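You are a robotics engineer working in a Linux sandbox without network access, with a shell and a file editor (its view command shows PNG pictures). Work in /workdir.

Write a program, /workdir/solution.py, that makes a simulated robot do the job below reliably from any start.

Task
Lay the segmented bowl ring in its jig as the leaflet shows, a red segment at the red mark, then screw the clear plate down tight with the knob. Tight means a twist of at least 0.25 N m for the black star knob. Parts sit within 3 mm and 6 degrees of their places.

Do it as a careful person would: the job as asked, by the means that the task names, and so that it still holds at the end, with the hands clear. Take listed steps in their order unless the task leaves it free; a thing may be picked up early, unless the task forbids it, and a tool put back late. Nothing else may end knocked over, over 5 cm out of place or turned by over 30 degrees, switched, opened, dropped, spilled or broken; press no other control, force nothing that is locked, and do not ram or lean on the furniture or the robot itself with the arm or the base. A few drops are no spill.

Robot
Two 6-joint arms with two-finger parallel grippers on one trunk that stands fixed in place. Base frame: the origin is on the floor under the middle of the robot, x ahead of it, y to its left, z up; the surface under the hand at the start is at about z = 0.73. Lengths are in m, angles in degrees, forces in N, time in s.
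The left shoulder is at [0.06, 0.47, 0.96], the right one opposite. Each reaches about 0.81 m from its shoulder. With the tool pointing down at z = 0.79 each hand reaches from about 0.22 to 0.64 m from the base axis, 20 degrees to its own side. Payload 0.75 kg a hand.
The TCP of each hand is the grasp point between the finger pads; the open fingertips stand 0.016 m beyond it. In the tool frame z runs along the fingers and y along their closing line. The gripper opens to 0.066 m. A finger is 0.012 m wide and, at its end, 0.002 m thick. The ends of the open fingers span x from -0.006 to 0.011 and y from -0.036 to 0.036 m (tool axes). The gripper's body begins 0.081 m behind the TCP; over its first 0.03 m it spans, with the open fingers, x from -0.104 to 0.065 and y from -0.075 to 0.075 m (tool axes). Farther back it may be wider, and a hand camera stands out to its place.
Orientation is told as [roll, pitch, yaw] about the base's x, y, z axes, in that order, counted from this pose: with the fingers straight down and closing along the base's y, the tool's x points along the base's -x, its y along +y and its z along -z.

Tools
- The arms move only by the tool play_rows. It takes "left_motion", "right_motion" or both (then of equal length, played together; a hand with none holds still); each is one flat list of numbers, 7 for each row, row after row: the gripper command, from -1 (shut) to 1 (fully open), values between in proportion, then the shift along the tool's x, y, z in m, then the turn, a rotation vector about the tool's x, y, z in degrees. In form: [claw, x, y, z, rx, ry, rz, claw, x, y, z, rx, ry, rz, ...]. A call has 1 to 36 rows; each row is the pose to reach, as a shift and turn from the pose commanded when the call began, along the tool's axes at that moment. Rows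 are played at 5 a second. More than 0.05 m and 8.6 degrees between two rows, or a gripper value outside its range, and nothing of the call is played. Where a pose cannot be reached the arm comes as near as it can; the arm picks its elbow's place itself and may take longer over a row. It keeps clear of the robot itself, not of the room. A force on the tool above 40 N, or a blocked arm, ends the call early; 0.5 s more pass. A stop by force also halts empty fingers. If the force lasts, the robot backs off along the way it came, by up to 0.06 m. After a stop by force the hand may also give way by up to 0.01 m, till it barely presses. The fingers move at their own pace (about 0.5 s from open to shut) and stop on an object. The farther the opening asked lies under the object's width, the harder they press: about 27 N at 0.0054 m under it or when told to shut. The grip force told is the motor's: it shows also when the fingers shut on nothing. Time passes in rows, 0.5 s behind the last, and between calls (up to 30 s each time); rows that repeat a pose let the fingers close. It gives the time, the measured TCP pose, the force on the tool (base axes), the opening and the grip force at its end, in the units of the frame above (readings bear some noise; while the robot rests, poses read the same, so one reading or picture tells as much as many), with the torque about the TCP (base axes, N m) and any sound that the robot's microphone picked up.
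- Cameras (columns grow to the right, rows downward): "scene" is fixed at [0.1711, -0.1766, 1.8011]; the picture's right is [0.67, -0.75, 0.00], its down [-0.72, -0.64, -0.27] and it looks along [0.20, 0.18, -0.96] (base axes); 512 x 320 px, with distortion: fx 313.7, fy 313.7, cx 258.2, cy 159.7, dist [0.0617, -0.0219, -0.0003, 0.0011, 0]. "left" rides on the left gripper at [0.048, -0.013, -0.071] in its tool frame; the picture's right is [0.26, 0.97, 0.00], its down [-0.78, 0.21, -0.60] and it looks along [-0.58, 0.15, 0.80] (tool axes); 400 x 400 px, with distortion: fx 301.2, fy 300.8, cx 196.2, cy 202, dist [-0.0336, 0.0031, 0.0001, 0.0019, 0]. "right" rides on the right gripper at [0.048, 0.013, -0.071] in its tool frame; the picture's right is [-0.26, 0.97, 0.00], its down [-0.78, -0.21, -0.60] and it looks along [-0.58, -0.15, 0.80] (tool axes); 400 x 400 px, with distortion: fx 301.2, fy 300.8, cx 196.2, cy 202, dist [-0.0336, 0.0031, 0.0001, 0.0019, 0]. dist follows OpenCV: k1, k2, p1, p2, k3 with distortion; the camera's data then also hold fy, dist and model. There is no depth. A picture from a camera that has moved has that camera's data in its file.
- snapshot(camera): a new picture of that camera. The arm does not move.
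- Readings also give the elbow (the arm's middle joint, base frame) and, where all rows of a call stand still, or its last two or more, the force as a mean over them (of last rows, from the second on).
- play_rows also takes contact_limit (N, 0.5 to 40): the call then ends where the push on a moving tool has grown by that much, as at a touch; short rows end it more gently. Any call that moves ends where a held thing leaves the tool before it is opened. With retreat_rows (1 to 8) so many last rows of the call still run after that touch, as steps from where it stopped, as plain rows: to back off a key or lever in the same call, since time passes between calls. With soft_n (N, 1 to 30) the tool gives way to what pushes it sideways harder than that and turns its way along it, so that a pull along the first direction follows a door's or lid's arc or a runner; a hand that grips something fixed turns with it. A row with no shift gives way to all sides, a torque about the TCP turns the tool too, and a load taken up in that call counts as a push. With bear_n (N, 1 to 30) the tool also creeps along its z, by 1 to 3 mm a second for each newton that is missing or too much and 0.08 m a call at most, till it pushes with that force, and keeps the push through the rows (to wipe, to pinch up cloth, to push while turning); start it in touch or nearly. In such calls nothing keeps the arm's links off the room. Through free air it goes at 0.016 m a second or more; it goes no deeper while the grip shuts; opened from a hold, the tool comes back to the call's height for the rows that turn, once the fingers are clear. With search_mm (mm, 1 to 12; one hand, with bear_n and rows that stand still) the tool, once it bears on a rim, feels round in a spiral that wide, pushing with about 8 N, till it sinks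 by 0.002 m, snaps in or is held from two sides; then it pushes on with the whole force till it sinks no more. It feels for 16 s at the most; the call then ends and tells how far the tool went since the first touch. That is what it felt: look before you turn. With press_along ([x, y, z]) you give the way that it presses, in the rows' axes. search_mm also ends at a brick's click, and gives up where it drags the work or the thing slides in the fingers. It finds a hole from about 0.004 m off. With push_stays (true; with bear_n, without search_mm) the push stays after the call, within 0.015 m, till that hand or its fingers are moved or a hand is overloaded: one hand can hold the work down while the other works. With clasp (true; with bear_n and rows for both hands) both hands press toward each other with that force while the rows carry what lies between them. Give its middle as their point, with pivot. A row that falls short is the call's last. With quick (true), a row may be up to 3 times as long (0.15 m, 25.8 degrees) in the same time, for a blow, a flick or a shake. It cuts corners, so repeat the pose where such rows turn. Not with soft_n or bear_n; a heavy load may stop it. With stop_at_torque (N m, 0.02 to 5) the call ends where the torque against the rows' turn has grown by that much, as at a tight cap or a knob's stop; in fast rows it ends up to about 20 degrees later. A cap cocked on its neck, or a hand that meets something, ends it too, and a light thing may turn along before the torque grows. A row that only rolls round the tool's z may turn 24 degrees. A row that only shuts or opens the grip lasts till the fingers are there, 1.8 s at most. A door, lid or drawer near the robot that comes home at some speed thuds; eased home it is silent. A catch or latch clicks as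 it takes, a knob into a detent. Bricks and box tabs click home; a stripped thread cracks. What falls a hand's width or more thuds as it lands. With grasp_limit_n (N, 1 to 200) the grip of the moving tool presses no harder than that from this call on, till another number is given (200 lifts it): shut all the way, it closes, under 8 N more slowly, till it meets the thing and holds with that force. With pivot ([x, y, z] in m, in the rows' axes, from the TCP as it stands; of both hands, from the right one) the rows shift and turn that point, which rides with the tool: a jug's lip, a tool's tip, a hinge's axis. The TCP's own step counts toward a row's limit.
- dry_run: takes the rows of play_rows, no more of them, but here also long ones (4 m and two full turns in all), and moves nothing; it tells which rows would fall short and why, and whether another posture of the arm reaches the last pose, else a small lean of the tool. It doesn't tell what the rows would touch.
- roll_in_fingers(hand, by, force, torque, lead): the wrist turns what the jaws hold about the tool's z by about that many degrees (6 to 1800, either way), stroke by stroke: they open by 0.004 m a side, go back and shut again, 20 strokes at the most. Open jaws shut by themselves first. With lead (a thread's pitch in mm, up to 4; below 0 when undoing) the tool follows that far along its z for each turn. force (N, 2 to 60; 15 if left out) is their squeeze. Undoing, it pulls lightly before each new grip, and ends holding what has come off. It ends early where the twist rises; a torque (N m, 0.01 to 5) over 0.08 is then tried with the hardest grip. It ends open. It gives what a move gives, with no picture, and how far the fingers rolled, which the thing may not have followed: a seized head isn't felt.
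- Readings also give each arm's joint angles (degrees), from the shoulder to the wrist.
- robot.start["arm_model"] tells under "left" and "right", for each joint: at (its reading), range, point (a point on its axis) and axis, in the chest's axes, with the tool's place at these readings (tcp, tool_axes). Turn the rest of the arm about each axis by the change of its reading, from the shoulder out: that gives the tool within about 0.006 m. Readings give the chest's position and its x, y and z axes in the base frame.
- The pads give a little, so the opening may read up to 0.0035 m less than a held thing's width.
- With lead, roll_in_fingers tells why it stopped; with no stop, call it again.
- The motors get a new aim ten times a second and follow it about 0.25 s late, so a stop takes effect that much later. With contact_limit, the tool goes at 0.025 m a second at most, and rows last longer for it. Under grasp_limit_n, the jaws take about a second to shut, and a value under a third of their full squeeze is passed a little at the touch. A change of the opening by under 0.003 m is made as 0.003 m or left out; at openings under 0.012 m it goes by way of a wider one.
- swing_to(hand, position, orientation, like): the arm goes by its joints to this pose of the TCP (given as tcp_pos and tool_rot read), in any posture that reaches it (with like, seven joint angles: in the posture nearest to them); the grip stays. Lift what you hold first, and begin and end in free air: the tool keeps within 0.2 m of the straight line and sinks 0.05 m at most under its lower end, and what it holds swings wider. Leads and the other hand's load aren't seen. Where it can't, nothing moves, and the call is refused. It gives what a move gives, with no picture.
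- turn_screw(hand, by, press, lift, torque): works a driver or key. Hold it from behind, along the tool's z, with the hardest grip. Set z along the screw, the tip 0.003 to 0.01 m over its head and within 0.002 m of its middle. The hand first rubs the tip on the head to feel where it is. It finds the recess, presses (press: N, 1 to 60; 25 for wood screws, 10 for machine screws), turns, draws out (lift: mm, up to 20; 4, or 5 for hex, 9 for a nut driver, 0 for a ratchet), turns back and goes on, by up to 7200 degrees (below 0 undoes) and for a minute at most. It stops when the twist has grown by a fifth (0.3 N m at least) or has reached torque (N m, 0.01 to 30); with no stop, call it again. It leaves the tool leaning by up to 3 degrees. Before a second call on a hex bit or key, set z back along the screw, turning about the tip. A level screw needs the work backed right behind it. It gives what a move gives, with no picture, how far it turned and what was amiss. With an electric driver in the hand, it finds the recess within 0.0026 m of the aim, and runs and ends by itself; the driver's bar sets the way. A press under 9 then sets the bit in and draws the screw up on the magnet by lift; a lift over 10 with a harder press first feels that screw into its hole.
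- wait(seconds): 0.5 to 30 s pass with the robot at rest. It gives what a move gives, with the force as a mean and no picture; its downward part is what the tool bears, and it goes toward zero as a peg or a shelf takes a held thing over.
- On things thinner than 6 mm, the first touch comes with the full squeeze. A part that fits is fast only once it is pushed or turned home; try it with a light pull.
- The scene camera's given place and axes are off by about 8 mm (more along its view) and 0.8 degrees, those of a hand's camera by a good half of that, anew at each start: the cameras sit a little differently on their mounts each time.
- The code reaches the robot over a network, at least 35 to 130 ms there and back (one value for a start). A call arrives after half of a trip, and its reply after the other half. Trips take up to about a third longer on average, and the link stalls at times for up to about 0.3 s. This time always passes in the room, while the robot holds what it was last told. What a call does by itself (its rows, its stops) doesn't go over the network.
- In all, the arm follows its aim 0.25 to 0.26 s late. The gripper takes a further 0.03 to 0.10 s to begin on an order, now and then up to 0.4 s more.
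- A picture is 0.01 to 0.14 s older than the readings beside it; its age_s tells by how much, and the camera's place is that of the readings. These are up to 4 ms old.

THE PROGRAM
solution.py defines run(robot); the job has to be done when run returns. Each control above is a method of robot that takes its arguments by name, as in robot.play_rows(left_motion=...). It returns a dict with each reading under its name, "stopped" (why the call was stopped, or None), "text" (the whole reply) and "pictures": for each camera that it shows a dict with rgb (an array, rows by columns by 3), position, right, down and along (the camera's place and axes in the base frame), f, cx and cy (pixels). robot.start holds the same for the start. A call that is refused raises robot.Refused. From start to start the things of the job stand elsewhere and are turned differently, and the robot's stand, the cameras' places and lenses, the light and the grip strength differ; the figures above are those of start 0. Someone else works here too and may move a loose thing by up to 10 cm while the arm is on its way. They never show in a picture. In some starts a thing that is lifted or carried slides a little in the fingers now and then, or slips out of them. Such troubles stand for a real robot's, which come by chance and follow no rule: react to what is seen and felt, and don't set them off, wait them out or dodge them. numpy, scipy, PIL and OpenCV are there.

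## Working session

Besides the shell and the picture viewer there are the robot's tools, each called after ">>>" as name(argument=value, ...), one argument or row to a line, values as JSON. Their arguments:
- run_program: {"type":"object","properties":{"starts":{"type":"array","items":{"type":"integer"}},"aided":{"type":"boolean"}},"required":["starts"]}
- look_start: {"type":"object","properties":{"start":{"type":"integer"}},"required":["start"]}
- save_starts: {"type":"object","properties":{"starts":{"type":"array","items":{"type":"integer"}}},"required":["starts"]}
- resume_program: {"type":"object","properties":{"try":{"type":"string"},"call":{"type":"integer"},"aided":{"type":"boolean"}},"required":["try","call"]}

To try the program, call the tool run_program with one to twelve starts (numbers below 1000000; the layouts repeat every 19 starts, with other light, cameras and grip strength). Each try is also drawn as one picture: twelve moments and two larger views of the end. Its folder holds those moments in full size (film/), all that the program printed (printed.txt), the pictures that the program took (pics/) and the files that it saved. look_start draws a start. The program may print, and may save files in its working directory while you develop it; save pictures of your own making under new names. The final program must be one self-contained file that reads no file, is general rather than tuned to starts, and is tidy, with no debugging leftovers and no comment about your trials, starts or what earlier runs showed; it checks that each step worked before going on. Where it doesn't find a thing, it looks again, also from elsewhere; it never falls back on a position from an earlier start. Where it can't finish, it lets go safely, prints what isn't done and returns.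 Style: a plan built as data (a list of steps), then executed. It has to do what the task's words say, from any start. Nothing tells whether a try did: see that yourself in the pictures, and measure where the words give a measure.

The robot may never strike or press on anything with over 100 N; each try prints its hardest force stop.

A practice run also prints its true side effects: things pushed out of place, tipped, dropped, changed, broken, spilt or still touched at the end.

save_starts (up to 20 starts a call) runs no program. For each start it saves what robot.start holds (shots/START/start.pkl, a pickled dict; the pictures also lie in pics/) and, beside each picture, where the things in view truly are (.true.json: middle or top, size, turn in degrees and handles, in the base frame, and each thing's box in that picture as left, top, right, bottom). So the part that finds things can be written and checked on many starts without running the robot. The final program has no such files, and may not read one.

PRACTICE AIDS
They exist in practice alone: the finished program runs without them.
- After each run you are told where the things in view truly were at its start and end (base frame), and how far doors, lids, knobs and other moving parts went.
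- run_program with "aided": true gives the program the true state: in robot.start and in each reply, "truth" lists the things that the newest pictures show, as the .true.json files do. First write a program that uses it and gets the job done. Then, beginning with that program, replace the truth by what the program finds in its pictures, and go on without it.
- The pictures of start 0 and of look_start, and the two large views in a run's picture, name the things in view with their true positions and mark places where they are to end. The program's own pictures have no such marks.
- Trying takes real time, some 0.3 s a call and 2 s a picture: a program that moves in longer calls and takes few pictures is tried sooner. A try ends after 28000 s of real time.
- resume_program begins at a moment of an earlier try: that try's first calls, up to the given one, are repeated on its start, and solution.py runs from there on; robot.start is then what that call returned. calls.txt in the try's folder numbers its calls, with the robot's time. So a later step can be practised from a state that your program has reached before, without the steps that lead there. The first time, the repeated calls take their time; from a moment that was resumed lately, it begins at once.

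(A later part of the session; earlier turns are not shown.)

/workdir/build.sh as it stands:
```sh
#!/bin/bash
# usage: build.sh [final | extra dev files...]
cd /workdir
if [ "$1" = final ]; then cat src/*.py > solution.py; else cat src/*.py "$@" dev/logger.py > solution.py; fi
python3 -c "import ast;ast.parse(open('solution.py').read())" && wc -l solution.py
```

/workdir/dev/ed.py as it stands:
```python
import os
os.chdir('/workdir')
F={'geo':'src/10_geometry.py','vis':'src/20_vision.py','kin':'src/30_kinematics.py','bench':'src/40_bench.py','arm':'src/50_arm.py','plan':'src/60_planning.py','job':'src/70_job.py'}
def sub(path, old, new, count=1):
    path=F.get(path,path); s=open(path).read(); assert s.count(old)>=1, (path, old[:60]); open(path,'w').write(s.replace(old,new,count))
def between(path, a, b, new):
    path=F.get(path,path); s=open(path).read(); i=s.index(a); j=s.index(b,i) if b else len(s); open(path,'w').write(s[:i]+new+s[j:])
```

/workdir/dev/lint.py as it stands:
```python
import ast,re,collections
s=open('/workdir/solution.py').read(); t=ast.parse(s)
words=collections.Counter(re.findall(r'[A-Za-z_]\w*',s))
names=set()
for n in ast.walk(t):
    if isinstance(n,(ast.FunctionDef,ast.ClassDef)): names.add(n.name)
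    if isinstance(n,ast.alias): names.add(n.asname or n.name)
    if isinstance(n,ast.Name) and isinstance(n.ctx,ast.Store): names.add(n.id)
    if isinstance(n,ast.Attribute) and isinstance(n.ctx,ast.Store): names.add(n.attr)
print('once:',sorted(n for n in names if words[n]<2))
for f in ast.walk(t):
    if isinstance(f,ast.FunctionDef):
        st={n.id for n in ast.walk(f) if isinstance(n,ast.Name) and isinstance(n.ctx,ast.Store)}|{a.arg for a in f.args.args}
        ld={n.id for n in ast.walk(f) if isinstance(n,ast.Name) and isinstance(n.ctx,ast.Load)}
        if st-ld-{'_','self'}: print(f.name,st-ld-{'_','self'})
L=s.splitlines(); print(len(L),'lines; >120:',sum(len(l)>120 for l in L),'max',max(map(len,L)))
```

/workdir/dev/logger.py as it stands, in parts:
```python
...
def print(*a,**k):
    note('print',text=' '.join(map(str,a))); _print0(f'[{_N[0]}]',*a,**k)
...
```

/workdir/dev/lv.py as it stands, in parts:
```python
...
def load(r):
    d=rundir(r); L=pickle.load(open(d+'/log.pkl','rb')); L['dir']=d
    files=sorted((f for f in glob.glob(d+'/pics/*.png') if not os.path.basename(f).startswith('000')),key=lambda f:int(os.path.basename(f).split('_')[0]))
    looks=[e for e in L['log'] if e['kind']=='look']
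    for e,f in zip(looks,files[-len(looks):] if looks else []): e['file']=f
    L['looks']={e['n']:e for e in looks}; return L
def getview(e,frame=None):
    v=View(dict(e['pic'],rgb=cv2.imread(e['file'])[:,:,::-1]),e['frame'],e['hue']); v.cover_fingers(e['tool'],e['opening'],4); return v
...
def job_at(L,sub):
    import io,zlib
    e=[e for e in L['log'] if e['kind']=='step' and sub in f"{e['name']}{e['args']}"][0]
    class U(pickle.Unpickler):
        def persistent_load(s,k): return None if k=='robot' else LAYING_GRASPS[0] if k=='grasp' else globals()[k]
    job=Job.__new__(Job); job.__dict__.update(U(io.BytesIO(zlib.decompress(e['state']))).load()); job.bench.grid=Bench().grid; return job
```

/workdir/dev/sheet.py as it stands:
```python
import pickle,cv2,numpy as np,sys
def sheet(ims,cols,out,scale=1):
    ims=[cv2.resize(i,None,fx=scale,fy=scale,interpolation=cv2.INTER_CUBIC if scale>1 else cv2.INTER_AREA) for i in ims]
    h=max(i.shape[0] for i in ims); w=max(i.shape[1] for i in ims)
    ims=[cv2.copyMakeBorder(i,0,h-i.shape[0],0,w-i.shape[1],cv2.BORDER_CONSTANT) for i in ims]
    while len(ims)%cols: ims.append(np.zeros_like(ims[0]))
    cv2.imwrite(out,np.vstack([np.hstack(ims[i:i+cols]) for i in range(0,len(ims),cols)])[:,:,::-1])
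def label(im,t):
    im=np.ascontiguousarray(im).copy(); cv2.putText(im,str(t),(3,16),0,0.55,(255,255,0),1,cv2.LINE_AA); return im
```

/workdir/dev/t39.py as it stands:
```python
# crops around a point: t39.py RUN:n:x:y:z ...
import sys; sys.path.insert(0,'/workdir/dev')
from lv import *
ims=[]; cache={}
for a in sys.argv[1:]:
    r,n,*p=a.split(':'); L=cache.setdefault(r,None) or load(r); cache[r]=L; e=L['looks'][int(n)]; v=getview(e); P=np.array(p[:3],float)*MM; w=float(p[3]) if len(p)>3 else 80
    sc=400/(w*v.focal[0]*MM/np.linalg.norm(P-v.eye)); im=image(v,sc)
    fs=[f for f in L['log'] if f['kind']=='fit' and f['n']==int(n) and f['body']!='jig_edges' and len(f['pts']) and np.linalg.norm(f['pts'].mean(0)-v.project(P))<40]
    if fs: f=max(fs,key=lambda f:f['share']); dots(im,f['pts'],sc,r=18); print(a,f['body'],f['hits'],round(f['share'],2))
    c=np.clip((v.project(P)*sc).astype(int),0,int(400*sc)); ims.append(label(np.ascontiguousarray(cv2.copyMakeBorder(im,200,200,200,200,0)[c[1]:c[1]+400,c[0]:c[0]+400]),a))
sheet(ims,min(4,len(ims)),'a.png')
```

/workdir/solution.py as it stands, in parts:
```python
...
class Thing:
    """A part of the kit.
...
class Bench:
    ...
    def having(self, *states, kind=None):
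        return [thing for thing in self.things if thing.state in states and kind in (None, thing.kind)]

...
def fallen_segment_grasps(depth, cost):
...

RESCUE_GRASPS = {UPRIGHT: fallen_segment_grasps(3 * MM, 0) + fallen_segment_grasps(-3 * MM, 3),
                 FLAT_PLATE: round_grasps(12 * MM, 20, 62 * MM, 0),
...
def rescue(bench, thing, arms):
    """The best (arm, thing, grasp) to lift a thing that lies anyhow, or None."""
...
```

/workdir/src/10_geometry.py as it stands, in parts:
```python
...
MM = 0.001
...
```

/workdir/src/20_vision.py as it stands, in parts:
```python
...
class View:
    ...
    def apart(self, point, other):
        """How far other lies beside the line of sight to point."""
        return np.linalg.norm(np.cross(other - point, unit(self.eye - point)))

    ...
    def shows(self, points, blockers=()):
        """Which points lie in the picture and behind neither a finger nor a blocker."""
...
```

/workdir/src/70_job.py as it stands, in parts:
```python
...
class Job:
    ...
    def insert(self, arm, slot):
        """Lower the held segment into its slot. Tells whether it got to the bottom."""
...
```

>>> resume_program(
  try="043_start103",
  call=210,
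  aided=true,
)

```text
start 103: the program ran to its end; ended at 1414 s after 187 calls; force stops 0; side effects: none; picture: runs/045_start103/film.png
truly, at the start (base frame, m): red segment middle [0.43, 0.334, 0.741], turned -146.0 degrees; pale segment middle [0.333, -0.1, 0.741], turned 45.0 degrees; dark segment middle [0.276, 0.102, 0.741], turned -88.0 degrees; pale segment middle [0.32, -0.17, 0.741], turned 11.0 degrees; red segment middle [0.459, -0.178, 0.741], turned 8.0 degrees; pale segment middle [0.3, 0.463, 0.741], turned -53.0 degrees; dark segment middle [0.289, -0.025, 0.741], turned 123.0 degrees; pale segment middle [0.328, 0.353, 0.741], turned 85.0 degrees; red segment middle [0.301, -0.253, 0.741], turned 145.0 degrees; pale segment middle [0.342, 0.292, 0.741], turned 75.0 degrees; dark segment middle [0.451, -0.104, 0.741], turned 161.0 degrees; pale segment middle [0.392, 0.18, 0.741], turned -40.0 degrees; clear press plate middle [0.568, 0.318, 0.742], turned -98.0 degrees; black star knob middle [0.517, -0.137, 0.742], turned -86.0 degrees; ring leaflet middle [0.687, -0.012, 0.863], turned -88.0 degrees; dark wooden button middle [0.365, 0.63, 0.749], turned -90.0 degrees
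truly, at the end (base frame, m): red segment middle [0.404, 0.05, 0.756], turned -90.0 degrees; pale segment middle [0.333, -0.1, 0.741], turned 45.0 degrees; dark segment middle [0.434, -0.004, 0.756], turned -30.0 degrees; pale segment middle [0.32, -0.17, 0.741], turned 11.0 degrees; red segment middle [0.495, -0.004, 0.756], turned 30.0 degrees; pale segment middle [0.3, 0.463, 0.741], turned -53.0 degrees; dark segment middle [0.527, 0.048, 0.756], turned 88.0 degrees; pale segment middle [0.328, 0.353, 0.741], turned 85.0 degrees; red segment middle [0.495, 0.104, 0.756], turned 151.0 degrees; pale segment middle [0.583, 0.107, 0.752], turned 92.0 degrees; dark segment middle [0.432, 0.102, 0.756], turned -148.0 degrees; pale segment middle [0.469, 0.119, 0.762], turned 67.0 degrees; clear press plate middle [0.568, 0.318, 0.742], turned -98.0 degrees; black star knob middle [0.517, -0.137, 0.742], turned -86.0 degrees; pale cross head middle [0.515, 0.645, 0.753], turned -12.0 degrees; dark tapered head middle [0.545, 0.75, 0.767], turned -90.0 degrees
[221] DROP pale [58.91 34.06 62.24] tilt 2
[225] Trying again: dropped
[231]   search pale astray [58.05 32.19 33.19] [-0.03 -0.99  0.1 ] 4
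[249]   search pale astray [ 44.01 157.73  14.8 ] [-0.02 -1.   -0.05] 4
[267]   search pale loose [ 42.22 158.57  11.58] [ 0. -0.  1.] 2
[276] DROP pale [-1.4  70.88 63.03] tilt 6
[280] Trying again: dropped
[286]   search pale astray [ 4.37 69.55 33.01] [ 0.32 -0.94  0.08] 4
[295] DROP pale [56.8  80.22 65.37] tilt 8
[299] Trying again: dropped
[303]   search pale loose [ 78.94 157.77  10.48] [-0.  0.  1.] 2
[314] DROP pale [66.13 55.92 65.93] tilt 7
[318] Trying again: dropped
[397]   search pale missing [ 66.    56.83 101.35] [ 0.04 -0.14  0.99] 77
calls 397 t 1413.8 cpu 461
```

```bash
cd /workdir && python3 - <<'EOF'
import sys; sys.path.insert(0,'/workdir/dev')
from lv import *
L=load('045'); P=np.array([118,57,22])*MM; out=[]
for n,e in L['looks'].items():
    if n>316:
        v=getview(e); t=[t for t in e['truth'] if 'pale seg' in t['name'] and abs(t['centre'][0]-.583)<.003]
        fs=[f for f in L['log'] if f['kind']=='fit' and f['n']==n and f['body']!='jig_edges' and v.apart(P,f['frame'][:3,3])<.008]
        b=max(fs,key=lambda f:f['hits']*(f['share']-.5),default=None)
        if v.shows(P[None]).all(): print(n,'d %.2f'%np.linalg.norm(v.eye-P),t and t[0].get('tilt'),b and (b['hits'],round(float(b['share']),2),b['frame'][:3,3]/MM,round(np.degrees(np.arccos(abs(b['frame'][2,2])))))); out.append(n)
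os.system('python3 /workdir/dev/t39.py 045:286:4:69:33:110 '+' '.join(f'045:{n}:118:57:22:110' for n in out[:3])+'>/dev/null')
EOF
```

```text
322 d 0.16 120 (52, 0.78, array([127.3,  58.6,   6.4]), 18)
326 d 0.25 120 (65, 0.74, array([116.5,  60.6,  -3.3]), 74)
328 d 0.21 120 (16, 0.26, array([112.3,  31.3,  78.5]), 89)
332 d 0.25 120 (51, 0.85, array([117.7,  66.6,  34.6]), 84)
343 d 0.21 120 (71, 0.78, array([117.1,  52.6,  48.6]), 89)
366 d 0.28 120 (35, 0.66, array([122.6,  75.5,  40. ]), 87)
```

View /workdir/dev/a.png

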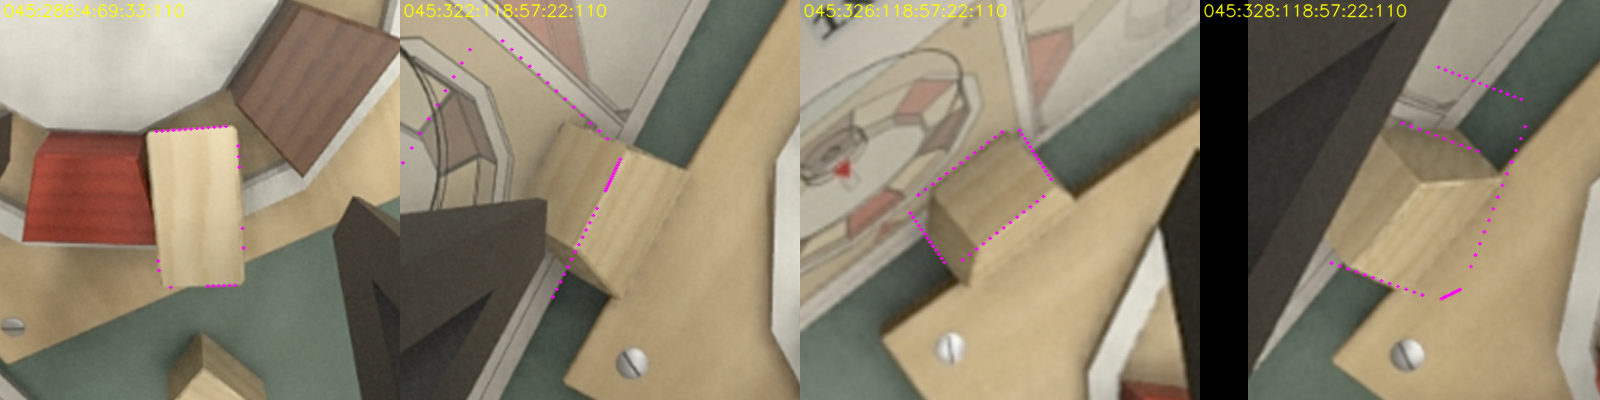

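```bash
cd /workdir && python3 - <<'EOF'
import sys; sys.path.insert(0,'/workdir/dev')
from ed import *
sub('plan','''fallen_segment_grasps(3 * MM, 0) + fallen_segment_grasps(-3 * MM, 3),''','''[grasp for depth, cost in ((3 * MM, 0), (-3 * MM, 3), (-7 * MM, 5))
                           for grasp in fallen_segment_grasps(depth, cost)],''')
from lv import *
L=load('045'); j=job_at(L,'lay'); e=L['looks'][291] if 291 in L['looks'] else L['looks'][min(n for n in L['looks'] if n>286)]
j.bench.things=[Thing(k,f,s) for k,f,s in e['things']]
for t in j.bench.having('astray'):
    r=rescue(j.bench,t,j.arms); print(t.place/MM, r and (r[0].side,r[2].cost,r[2].width,(t.frame@r[2].tool)[:3,2]))
EOF
./build.sh final && python3 dev/lint.py && cp solution.py old/final_a.py
```

```text
[ 4.4 69.6 33. ] None
1842 solution.py
once: []
plate_edges {'eye'}
1842 lines; >120: 0 max 120
```

>>> run_program(
  starts=[112,113,114,115,116,117,118,119,120,121,122,123],
  aided=false,
)

```text
start 112: the program ran to its end; ended at 1320 s after 583 calls; force stops 0; side effects: none; picture: runs/046_start112/film.png
truly, at the start (base frame, m): red segment middle [0.472, 0.246, 0.741], turned 27.0 degrees; pale segment middle [0.367, -0.181, 0.741], turned 47.0 degrees; dark segment middle [0.336, 0.011, 0.741], turned 141.0 degrees; pale segment middle [0.371, -0.27, 0.741], turned 100.0 degrees; red segment middle [0.588, -0.351, 0.741], turned 0.0 degrees; pale segment middle [0.388, 0.255, 0.741], turned -63.0 degrees; dark segment middle [0.298, -0.172, 0.741], turned -2.0 degrees; pale segment middle [0.309, 0.294, 0.741], turned 58.0 degrees; red segment middle [0.291, -0.344, 0.741], turned -59.0 degrees; pale segment middle [0.483, 0.365, 0.741], turned -63.0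 degrees; dark segment middle [0.473, -0.243, 0.741], turned -115.0 degrees; pale segment middle [0.498, 0.121, 0.741], turned 172.0 degrees; clear press plate middle [0.632, 0.286, 0.742], turned -159.0 degrees; black star knob middle [0.458, -0.127, 0.742], turned 97.0 degrees; ring leaflet middle [0.679, -0.079, 0.863], turned -102.0 degrees
truly, at the end (base frame, m): red segment middle [0.497, 0.053, 0.756], turned 150.0 degrees; pale segment middle [0.465, -0.063, 0.756], turned 0.0 degrees; dark segment middle [0.435, -0.054, 0.756], turned -30.0 degrees; pale segment middle [0.519, -0.031, 0.756], turned 60.0 degrees; red segment middle [0.497, -0.053, 0.756], turned 30.0 degrees; pale segment middle [0.519, 0.031, 0.756], turned 120.0 degrees; dark segment middle [0.434, 0.053, 0.756], turned -150.0 degrees; pale segment middle [0.466, 0.061, 0.756], turned 180.0 degrees; red segment middle [0.403, 0.0, 0.756], turned -90.0 degrees; pale segment middle [0.411, 0.031, 0.756], turned -120.0 degrees; dark segment middle [0.527, 0.0, 0.756], turned 90.0 degrees; pale segment middle [0.412, -0.032, 0.756], turned -60.0 degrees; clear press plate middle [0.465, 0.0, 0.779], turned -151.0 degrees; black star knob middle [0.464, 0.0, 0.803], turned -65.0 degrees; dark wooden button middle [0.365, 0.58, 0.749], turned -90.0 degrees; fittings block middle [0.365, 0.65, 0.74], turned -90.0 degrees
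The knob is tight, at 0.47 N m.

start 113: the program ran to its end; ended at 1408 s after 647 calls; force stops 0; side effects: none; picture: runs/046_start113/film.png
truly, at the start (base frame, m): red segment middle [0.472, 0.224, 0.741], turned 120.0 degrees; pale segment middle [0.357, -0.159, 0.741], turned -98.0 degrees; dark segment middle [0.357, 0.078, 0.741], turned 73.0 degrees; pale segment middle [0.337, -0.364, 0.741], turned 104.0 degrees; red segment middle [0.64, -0.282, 0.741], turned 9.0 degrees; pale segment middle [0.416, 0.292, 0.741], turned -12.0 degrees; dark segment middle [0.34, -0.219, 0.741], turned -103.0 degrees; pale segment middle [0.38, 0.222, 0.741], turned 60.0 degrees; red segment middle [0.434, -0.468, 0.741], turned 107.0 degrees; pale segment middle [0.61, 0.32, 0.741], turned 154.0 degrees; dark segment middle [0.49, -0.325, 0.741], turned 1.0 degrees; pale segment middle [0.443, 0.061, 0.741], turned -142.0 degrees; clear press plate middle [0.595, 0.117, 0.742], turned -91.0 degrees; black star knob middle [0.629, -0.355, 0.742], turned 100.0 degrees; dark wooden button middle [0.415, 0.48, 0.749], turned -90.0 degrees
truly, at the end (base frame, m): red segment middle [0.545, -0.046, 0.756], turned 151.0 degrees; pale segment middle [0.569, -0.129, 0.756], turned 60.0 degrees; dark segment middle [0.483, -0.046, 0.756], turned -150.0 degrees; pale segment middle [0.567, -0.068, 0.756], turned 121.0 degrees; red segment middle [0.547, -0.152, 0.756], turned 30.0 degrees; pale segment middle [0.461, -0.069, 0.756], turned -120.0 degrees; dark segment middle [0.484, -0.153, 0.756], turned -30.0 degrees; pale segment middle [0.516, -0.162, 0.756], turned 0.0 degrees; red segment middle [0.453, -0.1, 0.756], turned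 -90.0 degrees; pale segment middle [0.461, -0.13, 0.756], turned -60.0 degrees; dark segment middle [0.577, -0.098, 0.756], turned 91.0 degrees; pale segment middle [0.514, -0.038, 0.756], turned -180.0 degrees; clear press plate middle [0.514, -0.1, 0.779], turned -138.0 degrees; black star knob middle [0.516, -0.1, 0.803], turned 94.0 degrees; dark wooden button middle [0.415, 0.48, 0.749], turned -90.0 degrees; brass cap nut middle [0.415, 0.525, 0.758], turned -90.0 degrees
The knob is tight, at 0.46 N m.

start 114: the program ran to its end; ended at 1274 s after 607 calls; force stops 0; side effects: none; picture: runs/046_start114/film.png
truly, at the start (base frame, m): red segment middle [0.413, 0.228, 0.741], turned -36.0 degrees; pale segment middle [0.433, -0.177, 0.741], turned 179.0 degrees; dark segment middle [0.324, 0.092, 0.741], turned 24.0 degrees; pale segment middle [0.441, -0.25, 0.741], turned -165.0 degrees; red segment middle [0.431, -0.435, 0.741], turned -10.0 degrees; pale segment middle [0.364, 0.332, 0.741], turned -176.0 degrees; dark segment middle [0.312, -0.184, 0.741], turned -118.0 degrees; pale segment middle [0.326, 0.237, 0.741], turned -116.0 degrees; red segment middle [0.394, -0.32, 0.741], turned -87.0 degrees; pale segment middle [0.484, 0.345, 0.741], turned 110.0 degrees; dark segment middle [0.512, -0.364, 0.741], turned 144.0 degrees; pale segment middle [0.336, 0.017, 0.741], turned 8.0 degrees; clear press plate middle [0.532, 0.201, 0.742], turned -93.0 degrees; black star knob middle [0.55, -0.235, 0.742], turned -43.0 degrees; dark wooden button middle [0.365, 0.53, 0.749], turned -90.0 degrees; pale cross head middle [0.515, 0.545, 0.753], turned -12.0 degrees
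truly, at the end (base frame, m): red segment middle [0.496, 0.004, 0.756], turned 150.0 degrees; pale segment middle [0.411, -0.08, 0.756], turned -60.0 degrees; dark segment middle [0.435, 0.004, 0.756], turned -150.0 degrees; pale segment middle [0.518, -0.081, 0.756], turned 60.0 degrees; red segment middle [0.496, -0.104, 0.756], turned 30.0 degrees; pale segment middle [0.412, -0.019, 0.756], turned -120.0 degrees; dark segment middle [0.434, -0.103, 0.756], turned -30.0 degrees; pale segment middle [0.465, -0.112, 0.756], turned 0.0 degrees; red segment middle [0.403, -0.049, 0.756], turned -90.0 degrees; pale segment middle [0.465, 0.012, 0.756], turned 180.0 degrees; dark segment middle [0.527, -0.05, 0.756], turned 90.0 degrees; pale segment middle [0.518, -0.019, 0.756], turned 120.0 degrees; clear press plate middle [0.465, -0.05, 0.779], turned 5.0 degrees; black star knob middle [0.465, -0.051, 0.803], turned -11.0 degrees; dark wooden button middle [0.365, 0.53, 0.749], turned -90.0 degrees; brass cap nut middle [0.365, 0.575, 0.758], turned -90.0 degrees
The knob is tight, at 0.47 N m.

start 115: the program ran to its end; ended at 1950 s after 700 calls; force stops 0; side effects: none; picture: runs/046_start115/film.png
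truly, at the start (base frame, m): red segment middle [0.38, 0.241, 0.741], turned -134.0 degrees; pale segment middle [0.404, -0.244, 0.741], turned 80.0 degrees; pale segment middle [0.328, -0.231, 0.741], turned 175.0 degrees; red segment middle [0.406, -0.348, 0.741], turned 41.0 degrees; pale segment middle [0.291, 0.358, 0.741], turned 16.0 degrees; dark segment middle [0.252, -0.256, 0.741], turned -157.0 degrees; pale segment middle [0.25, 0.157, 0.741], turned -5.0 degrees; red segment middle [0.256, -0.413, 0.741], turned 157.0 degrees; pale segment middle [0.313, 0.238, 0.741], turned -138.0 degrees; dark segment middle [0.303, -0.331, 0.741], turned -88.0 degrees; pale segment middle [0.297, 0.092, 0.741], turned -165.0 degrees; clear press plate middle [0.549, 0.249, 0.742], turned 108.0 degrees; black star knob middle [0.468, -0.263, 0.742], turned 63.0 degrees; ring leaflet middle [0.634, -0.082, 0.863], turned -90.0 degrees; timber offcut middle [0.65, -0.065, 1.277], turned -85.0 degrees; hardwood dowel middle [0.655, -0.127, 1.274], turned -90.0 degrees
truly, at the end (base frame, m): red segment middle [0.447, 0.003, 0.756], turned 150.0 degrees; pale segment middle [0.415, -0.112, 0.756], turned 0.0 degrees; dark segment middle [0.384, -0.104, 0.756], turned -30.0 degrees; pale segment middle [0.469, -0.081, 0.756], turned 60.0 degrees; red segment middle [0.353, -0.049, 0.756], turned -90.0 degrees; pale segment middle [0.415, 0.012, 0.756], turned -180.0 degrees; dark segment middle [0.385, 0.004, 0.756], turned -150.0 degrees; pale segment middle [0.361, -0.081, 0.756], turned -60.0 degrees; red segment middle [0.446, -0.104, 0.756], turned 30.0 degrees; pale segment middle [0.469, -0.019, 0.756], turned 120.0 degrees; dark segment middle [0.477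, -0.05, 0.756], turned 90.0 degrees; pale segment middle [0.362, -0.018, 0.756], turned -120.0 degrees; clear press plate middle [0.415, -0.05, 0.779], turned 168.0 degrees; black star knob middle [0.416, -0.05, 0.803], turned 59.0 degrees; dark wooden button middle [0.315, 0.53, 0.749], turned -90.0 degrees; brass cap nut middle [0.315, 0.575, 0.758], turned -90.0 degrees
Trying again: the pale part was not where it had been
The knob is tight, at 0.47 N m.

start 116: the program ran to its end; ended at 1921 s after 740 calls; force stops 0; side effects: none; picture: runs/046_start116/film.png
truly, at the start (base frame, m): red segment middle [0.362, 0.146, 0.741], turned -96.0 degrees; pale segment middle [0.291, -0.206, 0.741], turned -124.0 degrees; dark segment middle [0.302, -0.13, 0.741], turned -111.0 degrees; pale segment middle [0.421, -0.233, 0.741], turned -116.0 degrees; red segment middle [0.385, -0.423, 0.741], turned 135.0 degrees; pale segment middle [0.403, 0.301, 0.741], turned -2.0 degrees; dark segment middle [0.349, -0.251, 0.741], turned -68.0 degrees; pale segment middle [0.288, 0.2, 0.741], turned 171.0 degrees; red segment middle [0.291, -0.441, 0.741], turned -50.0 degrees; pale segment middle [0.288, 0.116, 0.741], turned -80.0 degrees; dark segment middle [0.502, -0.405, 0.741], turned -122.0 degrees; pale segment middle [0.336, 0.043, 0.741], turned -116.0 degrees; clear press plate middle [0.543, 0.186, 0.742], turned -111.0 degrees; black star knob middle [0.456, -0.308, 0.742], turned 135.0 degrees; ring leaflet middle [0.668, -0.176, 0.863], turned -90.0 degrees; timber offcut middle [0.7, -0.115, 1.277], turned -85.0 degrees
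truly, at the end (base frame, m): dark segment middle [0.527, -0.099, 0.756], turned 90.0 degrees; pale segment middle [0.465, -0.038, 0.756], turned 180.0 degrees; clear press plate middle [0.465, -0.099, 0.779], turned 81.0 degrees; black star knob middle [0.466, -0.1, 0.803], turned 84.0 degrees; brass ferrule middle [0.365, 0.572, 0.757], turned -90.0 degrees; fittings block middle [0.365, 0.55, 0.74], turned -90.0 degrees; pale cross head middle [0.515, 0.495, 0.753], turned -12.0 degrees; dark tapered head middle [0.545, 0.6, 0.767], turned -90.0 degrees
The knob is tight, at 0.46 N m.

start 117: the program ran to its end; ended at 1331 s after 633 calls; force stops 0; side effects: none; picture: runs/046_start117/film.png
truly, at the start (base frame, m): red segment middle [0.451, 0.214, 0.741], turned 14.0 degrees; pale segment middle [0.367, -0.035, 0.741], turned -81.0 degrees; dark segment middle [0.435, 0.151, 0.741], turned -108.0 degrees; pale segment middle [0.343, -0.211, 0.741], turned 35.0 degrees; red segment middle [0.424, -0.293, 0.741], turned -10.0 degrees; pale segment middle [0.472, 0.395, 0.741], turned -52.0 degrees; dark segment middle [0.338, -0.151, 0.741], turned 24.0 degrees; pale segment middle [0.44, 0.314, 0.741], turned 109.0 degrees; red segment middle [0.319, -0.338, 0.741], turned 137.0 degrees; pale segment middle [0.625, 0.354, 0.741], turned -110.0 degrees; dark segment middle [0.517, -0.242, 0.741], turned 138.0 degrees; pale segment middle [0.344, 0.054, 0.741], turned 66.0 degrees; clear press plate middle [0.567, 0.237, 0.742], turned -90.0 degrees; black star knob middle [0.416, -0.209, 0.742], turned 105.0 degrees
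truly, at the end (base frame, m): red segment middle [0.546, 0.054, 0.756], turned 150.0 degrees; pale segment middle [0.569, -0.03, 0.756], turned 60.0 degrees; dark segment middle [0.577, 0.001, 0.756], turned 90.0 degrees; pale segment middle [0.514, -0.062, 0.756], turned 0.0 degrees; red segment middle [0.453, 0.001, 0.756], turned -90.0 degrees; pale segment middle [0.462, -0.031, 0.756], turned -60.0 degrees; dark segment middle [0.485, 0.054, 0.756], turned -151.0 degrees; pale segment middle [0.516, 0.062, 0.756], turned 180.0 degrees; red segment middle [0.546, -0.054, 0.756], turned 30.0 degrees; pale segment middle [0.461, 0.032, 0.756], turned -121.0 degrees; dark segment middle [0.484, -0.054, 0.756], turned -30.0 degrees; pale segment middle [0.569, 0.031, 0.756], turned 120.0 degrees; clear press plate middle [0.515, 0.0, 0.779], turned -22.0 degrees; black star knob middle [0.514, 0.0, 0.803], turned -82.0 degrees; dark wooden button middle [0.415, 0.58, 0.749], turned -90.0 degrees; brass cap nut middle [0.415, 0.625, 0.758], turned -90.0 degrees
The knob is tight, at 0.55 N m.

start 118: the program ran to its end; ended at 1382 s after 614 calls; force stops 0; side effects: none; picture: runs/046_start118/film.png
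truly, at the start (base frame, m): red segment middle [0.412, 0.199, 0.741], turned 46.0 degrees; pale segment middle [0.412, -0.2, 0.741], turned 26.0 degrees; dark segment middle [0.352, 0.093, 0.741], turned -112.0 degrees; pale segment middle [0.372, -0.278, 0.741], turned 167.0 degrees; red segment middle [0.408, -0.403, 0.741], turned -119.0 degrees; pale segment middle [0.335, 0.248, 0.741], turned -155.0 degrees; dark segment middle [0.305, -0.166, 0.741], turned -27.0 degrees; pale segment middle [0.303, 0.173, 0.741], turned 139.0 degrees; red segment middle [0.339, -0.415, 0.741], turned -81.0 degrees; pale segment middle [0.404, 0.314, 0.741], turned 34.0 degrees; dark segment middle [0.435, -0.283, 0.741], turned 79.0 degrees; pale segment middle [0.425, 0.102, 0.741], turned 78.0 degrees; clear press plate middle [0.543, 0.198, 0.742], turned -90.0 degrees; black star knob middle [0.558, -0.276, 0.742], turned 175.0 degrees; ring leaflet middle [0.734, -0.05, 0.863], turned -90.0 degrees; timber offcut middle [0.7, -0.065, 1.277], turned -85.0 degrees
truly, at the end (base frame, m): red segment middle [0.496, 0.004, 0.756], turned 150.0 degrees; pale segment middle [0.519, -0.08, 0.756], turned 60.0 degrees; dark segment middle [0.435, 0.004, 0.756], turned -151.0 degrees; pale segment middle [0.465, -0.112, 0.756], turned 0.0 degrees; red segment middle [0.403, -0.048, 0.756], turned -91.0 degrees; pale segment middle [0.465, 0.012, 0.756], turned 179.0 degrees; dark segment middle [0.434, -0.104, 0.756], turned -30.0 degrees; pale segment middle [0.411, -0.08, 0.756], turned -60.0 degrees; red segment middle [0.496, -0.103, 0.756], turned 30.0 degrees; pale segment middle [0.412, -0.018, 0.756], turned -121.0 degrees; dark segment middle [0.527, -0.05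, 0.756], turned 90.0 degrees; pale segment middle [0.519, -0.019, 0.756], turned 120.0 degrees; clear press plate middle [0.465, -0.05, 0.779], turned -38.0 degrees; black star knob middle [0.465, -0.049, 0.803], turned -154.0 degrees; dark wooden button middle [0.365, 0.53, 0.749], turned -90.0 degrees; brass cap nut middle [0.365, 0.575, 0.758], turned -90.0 degrees
Trying again: the pale part was not where it had been
The knob is tight, at 0.48 N m.

start 119: the program ran to its end; ended at 1298 s after 606 calls; force stops 0; side effects: none; picture: runs/046_start119/film.png
truly, at the start (base frame, m): red segment middle [0.415, 0.152, 0.741], turned -111.0 degrees; pale segment middle [0.245, -0.08, 0.741], turned 64.0 degrees; dark segment middle [0.339, 0.081, 0.741], turned 64.0 degrees; pale segment middle [0.29, -0.22, 0.741], turned -108.0 degrees; red segment middle [0.457, -0.272, 0.741], turned -166.0 degrees; pale segment middle [0.262, 0.277, 0.741], turned -65.0 degrees; dark segment middle [0.301, -0.322, 0.741], turned -48.0 degrees; pale segment middle [0.253, 0.209, 0.741], turned -108.0 degrees; red segment middle [0.3, -0.449, 0.741], turned -137.0 degrees; pale segment middle [0.492, 0.196, 0.741], turned -15.0 degrees; dark segment middle [0.387, -0.243, 0.741], turned 77.0 degrees; pale segment middle [0.292, 0.003, 0.741], turned -84.0 degrees; clear press plate middle [0.634, 0.223, 0.742], turned -26.0 degrees; black star knob middle [0.455, -0.208, 0.742], turned 5.0 degrees; hardwood dowel middle [0.65, -0.203, 1.272], turned -90.0 degrees; ring leaflet middle [0.645, -0.115, 0.863], turned -87.0 degrees
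truly, at the end (base frame, m): red segment middle [0.446, 0.003, 0.756], turned 150.0 degrees; pale segment middle [0.469, -0.02, 0.756], turned 120.0 degrees; dark segment middle [0.384, 0.004, 0.756], turned -150.0 degrees; pale segment middle [0.469, -0.081, 0.756], turned 60.0 degrees; red segment middle [0.353, -0.05, 0.756], turned -90.0 degrees; pale segment middle [0.362, -0.019, 0.756], turned -120.0 degrees; dark segment middle [0.384, -0.104, 0.756], turned -30.0 degrees; pale segment middle [0.415, -0.113, 0.756], turned 0.0 degrees; red segment middle [0.446, -0.104, 0.756], turned 30.0 degrees; pale segment middle [0.415, 0.012, 0.756], turned 180.0 degrees; dark segment middle [0.477, -0.05, 0.756], turned 90.0 degrees; pale segment middle [0.362, -0.081, 0.756], turned -60.0 degrees; clear press plate middle [0.415, -0.049, 0.779], turned -43.0 degrees; black star knob middle [0.415, -0.051, 0.803], turned 9.0 degrees; dark wooden button middle [0.315, 0.53, 0.749], turned -90.0 degrees; brass cap nut middle [0.315, 0.575, 0.758], turned -90.0 degrees
The knob is tight, at 0.45 N m.

start 120: the program ran to its end; ended at 1344 s after 648 calls; force stops 0; side effects: none; picture: runs/046_start120/film.png
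truly, at the start (base frame, m): red segment middle [0.462, 0.092, 0.741], turned -91.0 degrees; pale segment middle [0.467, -0.222, 0.741], turned 71.0 degrees; dark segment middle [0.335, -0.12, 0.741], turned -143.0 degrees; pale segment middle [0.384, -0.315, 0.741], turned -143.0 degrees; red segment middle [0.572, -0.477, 0.741], turned -153.0 degrees; pale segment middle [0.412, 0.168, 0.741], turned 23.0 degrees; dark segment middle [0.337, -0.241, 0.741], turned -10.0 degrees; pale segment middle [0.338, 0.136, 0.741], turned 45.0 degrees; red segment middle [0.415, -0.441, 0.741], turned -97.0 degrees; pale segment middle [0.449, 0.255, 0.741], turned -102.0 degrees; dark segment middle [0.359, -0.405, 0.741], turned -153.0 degrees; pale segment middle [0.406, 0.061, 0.741], turned -42.0 degrees; clear press plate middle [0.599, 0.173, 0.742], turned -143.0 degrees; black star knob middle [0.537, -0.271, 0.742], turned 91.0 degrees; dark wooden button middle [0.415, 0.48, 0.749], turned -90.0 degrees
truly, at the end (base frame, m): red segment middle [0.547, -0.047, 0.756], turned 149.0 degrees; pale segment middle [0.569, -0.069, 0.756], turned 120.0 degrees; dark segment middle [0.485, -0.046, 0.756], turned -151.0 degrees; pale segment middle [0.569, -0.131, 0.756], turned 60.0 degrees; red segment middle [0.547, -0.153, 0.756], turned 30.0 degrees; pale segment middle [0.463, -0.068, 0.756], turned -120.0 degrees; dark segment middle [0.484, -0.154, 0.756], turned -30.0 degrees; pale segment middle [0.515, -0.162, 0.756], turned 0.0 degrees; red segment middle [0.453, -0.098, 0.756], turned -90.0 degrees; pale segment middle [0.461, -0.13, 0.756], turned -60.0 degrees; dark segment middle [0.577, -0.1, 0.756], turned 90.0 degrees; pale segment middle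 [0.516, -0.038, 0.756], turned 179.0 degrees; clear press plate middle [0.515, -0.099, 0.779], turned 168.0 degrees; black star knob middle [0.516, -0.1, 0.803], turned 105.0 degrees; dark wooden button middle [0.415, 0.48, 0.749], turned -90.0 degrees; brass cap nut middle [0.415, 0.525, 0.758], turned -90.0 degrees
The knob is tight, at 0.49 N m.

start 121: the program ran to its end; ended at 1368 s after 656 calls; force stops 0; side effects: none; picture: runs/046_start121/film.png
truly, at the start (base frame, m): red segment middle [0.456, 0.231, 0.741], turned -114.0 degrees; pale segment middle [0.494, -0.175, 0.741], turned -144.0 degrees; dark segment middle [0.35, 0.041, 0.741], turned -53.0 degrees; pale segment middle [0.347, -0.246, 0.741], turned 65.0 degrees; red segment middle [0.425, -0.381, 0.741], turned -27.0 degrees; pale segment middle [0.339, 0.284, 0.741], turned -57.0 degrees; dark segment middle [0.347, -0.049, 0.741], turned -142.0 degrees; pale segment middle [0.514, 0.129, 0.741], turned 21.0 degrees; red segment middle [0.358, -0.357, 0.741], turned 105.0 degrees; pale segment middle [0.454, 0.367, 0.741], turned -104.0 degrees; dark segment middle [0.604, -0.225, 0.741], turned 120.0 degrees; pale segment middle [0.405, 0.159, 0.741], turned -140.0 degrees; clear press plate middle [0.601, 0.293, 0.742], turned -93.0 degrees; black star knob middle [0.584, -0.126, 0.742], turned -95.0 degrees; dark wooden button middle [0.415, 0.58, 0.749], turned -90.0 degrees; brass cap nut middle [0.415, 0.625, 0.758], turned -90.0 degrees
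truly, at the end (base frame, m): red segment middle [0.453, 0.001, 0.756], turned -90.0 degrees; pale segment middle [0.515, -0.062, 0.756], turned 0.0 degrees; dark segment middle [0.484, -0.054, 0.756], turned -30.0 degrees; pale segment middle [0.569, -0.032, 0.756], turned 60.0 degrees; red segment middle [0.547, -0.054, 0.756], turned 30.0 degrees; pale segment middle [0.516, 0.062, 0.756], turned 180.0 degrees; dark segment middle [0.577, -0.001, 0.756], turned 90.0 degrees; pale segment middle [0.461, -0.03, 0.756], turned -60.0 degrees; red segment middle [0.547, 0.053, 0.756], turned 149.0 degrees; pale segment middle [0.462, 0.031, 0.756], turned -120.0 degrees; dark segment middle [0.485, 0.054, 0.756], turned -150.0 degrees; pale segment middle [0.569, 0.03, 0.756], turned 119.0 degrees; clear press plate middle [0.515, 0.0, 0.779], turned -46.0 degrees; black star knob middle [0.514, 0.0, 0.803], turned -138.0 degrees; dark wooden button middle [0.415, 0.58, 0.749], turned -90.0 degrees; brass cap nut middle [0.415, 0.625, 0.758], turned -90.0 degrees
The knob is tight, at 0.52 N m.

start 122: the program ran to its end; ended at 1271 s after 570 calls; force stops 0; side effects: none; picture: runs/046_start122/film.png
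truly, at the start (base frame, m): red segment middle [0.43, 0.334, 0.741], turned -146.0 degrees; pale segment middle [0.333, -0.1, 0.741], turned 45.0 degrees; dark segment middle [0.276, 0.102, 0.741], turned -88.0 degrees; pale segment middle [0.32, -0.17, 0.741], turned 11.0 degrees; red segment middle [0.459, -0.178, 0.741], turned 8.0 degrees; pale segment middle [0.3, 0.463, 0.741], turned -53.0 degrees; dark segment middle [0.289, -0.025, 0.741], turned 123.0 degrees; pale segment middle [0.328, 0.353, 0.741], turned 85.0 degrees; red segment middle [0.301, -0.253, 0.741], turned 145.0 degrees; pale segment middle [0.342, 0.292, 0.741], turned 75.0 degrees; dark segment middle [0.451, -0.104, 0.741], turned 161.0 degrees; pale segment middle [0.392, 0.18, 0.741], turned -40.0 degrees; clear press plate middle [0.568, 0.318, 0.742], turned -98.0 degrees; black star knob middle [0.517, -0.137, 0.742], turned -86.0 degrees; timber offcut middle [0.7, 0.205, 1.282], turned -91.0 degrees
truly, at the end (base frame, m): red segment middle [0.403, 0.05, 0.756], turned -90.0 degrees; pale segment middle [0.465, -0.012, 0.756], turned 0.0 degrees; dark segment middle [0.435, -0.004, 0.756], turned -30.0 degrees; pale segment middle [0.519, 0.019, 0.756], turned 60.0 degrees; red segment middle [0.497, -0.004, 0.756], turned 30.0 degrees; pale segment middle [0.411, 0.081, 0.756], turned -120.0 degrees; dark segment middle [0.527, 0.05, 0.756], turned 90.0 degrees; pale segment middle [0.519, 0.081, 0.756], turned 120.0 degrees; red segment middle [0.497, 0.104, 0.756], turned 150.0 degrees; pale segment middle [0.466, 0.112, 0.756], turned -180.0 degrees; dark segment middle [0.434, 0.103, 0.756], turned -150.0 degrees; pale segment middle [0.412, 0.018, 0.756], turned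 -60.0 degrees; clear press plate middle [0.465, 0.05, 0.779], turned 122.0 degrees; black star knob middle [0.466, 0.05, 0.803], turned 75.0 degrees; fittings block middle [0.365, 0.7, 0.74], turned -90.0 degrees; brass ferrule middle [0.365, 0.722, 0.757], turned -90.0 degrees
The knob is tight, at 0.47 N m.

start 123: the program ran to its end; ended at 1308 s after 621 calls; force stops 0; side effects: none; picture: runs/046_start123/film.png
truly, at the start (base frame, m): red segment middle [0.365, 0.115, 0.741], turned 153.0 degrees; pale segment middle [0.312, -0.185, 0.741], turned -22.0 degrees; dark segment middle [0.311, -0.061, 0.741], turned 13.0 degrees; pale segment middle [0.374, -0.321, 0.741], turned -108.0 degrees; red segment middle [0.377, -0.508, 0.741], turned -53.0 degrees; pale segment middle [0.276, 0.124, 0.741], turned 17.0 degrees; dark segment middle [0.295, -0.33, 0.741], turned 97.0 degrees; pale segment middle [0.377, -0.005, 0.741], turned -1.0 degrees; red segment middle [0.478, -0.461, 0.741], turned 88.0 degrees; pale segment middle [0.374, 0.285, 0.741], turned 121.0 degrees; dark segment middle [0.424, -0.276, 0.741], turned -81.0 degrees; pale segment middle [0.355, 0.049, 0.741], turned -83.0 degrees; clear press plate middle [0.537, 0.1, 0.742], turned -90.0 degrees; black star knob middle [0.569, -0.346, 0.742], turned -99.0 degrees; dark wooden button middle [0.365, 0.43, 0.749], turned -90.0 degrees; brass cap nut middle [0.365, 0.475, 0.758], turned -90.0 degrees
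truly, at the end (base frame, m): red segment middle [0.497, -0.097, 0.756], turned 150.0 degrees; pale segment middle [0.466, -0.088, 0.756], turned 180.0 degrees; dark segment middle [0.434, -0.204, 0.756], turned -30.0 degrees; pale segment middle [0.519, -0.119, 0.756], turned 120.0 degrees; red segment middle [0.496, -0.204, 0.756], turned 30.0 degrees; pale segment middle [0.412, -0.118, 0.756], turned -120.0 degrees; dark segment middle [0.434, -0.096, 0.756], turned -150.0 degrees; pale segment middle [0.519, -0.181, 0.756], turned 60.0 degrees; red segment middle [0.403, -0.149, 0.756], turned -90.0 degrees; pale segment middle [0.411, -0.181, 0.756], turned -60.0 degrees; dark segment middle [0.527, -0.15, 0.756], turned 90.0 degrees; pale segment middle [0.466, -0.212, 0.756], turned 0.0 degrees; clear press plate middle [0.465, -0.15, 0.779], turned 88.0 degrees; black star knob middle [0.464, -0.15, 0.803], turned -86.0 degrees; brass cap nut middle [0.365, 0.475, 0.758], turned -90.0 degrees; brass ferrule middle [0.365, 0.522, 0.757], turned -90.0 degrees
The knob is tight, at 0.46 N m.
```

```bash
cd /workdir; ls runs/046_start116 runs/046_start116/film; ls runs/046_start116/pics | wc -l; head -5 runs/046_start116/calls.txt
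```

```text
runs/046_start116:
calls.txt
film
film.png
pics
printed.txt
solution.py

runs/046_start116/film:
00_0s.png
01_50s.png
02_115s.png
03_175s.png
04_264s.png
05_428s.png
06_611s.png
07_987s.png
08_1160s.png
09_1361s.png
10_1674s.png
11_1921s.png
290
1 0.1 s snapshot
2 2.2 s swing_to
3 3.0 s swing_to
4 9.3 s play_rows
5 9.4 s snapshot
```

View /workdir/runs/046_start116/film.png

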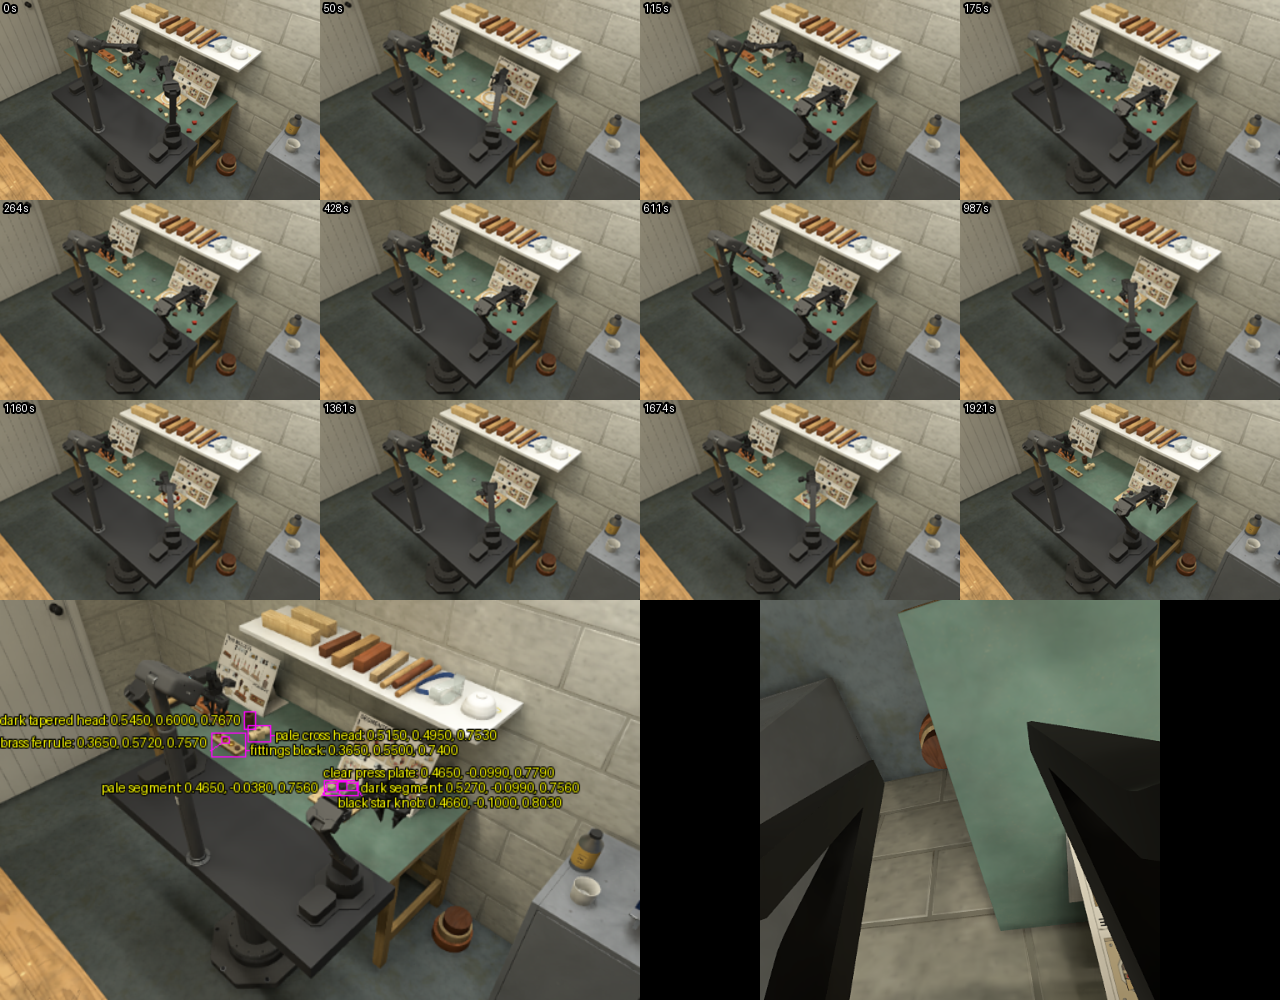

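```bash
cd /workdir && python3 - <<'EOF'
import sys,glob,os,cv2; sys.path.insert(0,'/workdir/dev'); os.chdir('/workdir/dev')
from sheet import sheet,label
fs=sorted(glob.glob('../runs/046_start116/pics/*.png'),key=lambda f:int(os.path.basename(f).split('_')[0]))
sheet([label(cv2.imread(f)[:,:,::-1].copy(),os.path.basename(f)) for f in (fs[-9],fs[-7],fs[-1])],3,'a.png')
EOF
./build.sh
```

```text
1934 solution.py
```

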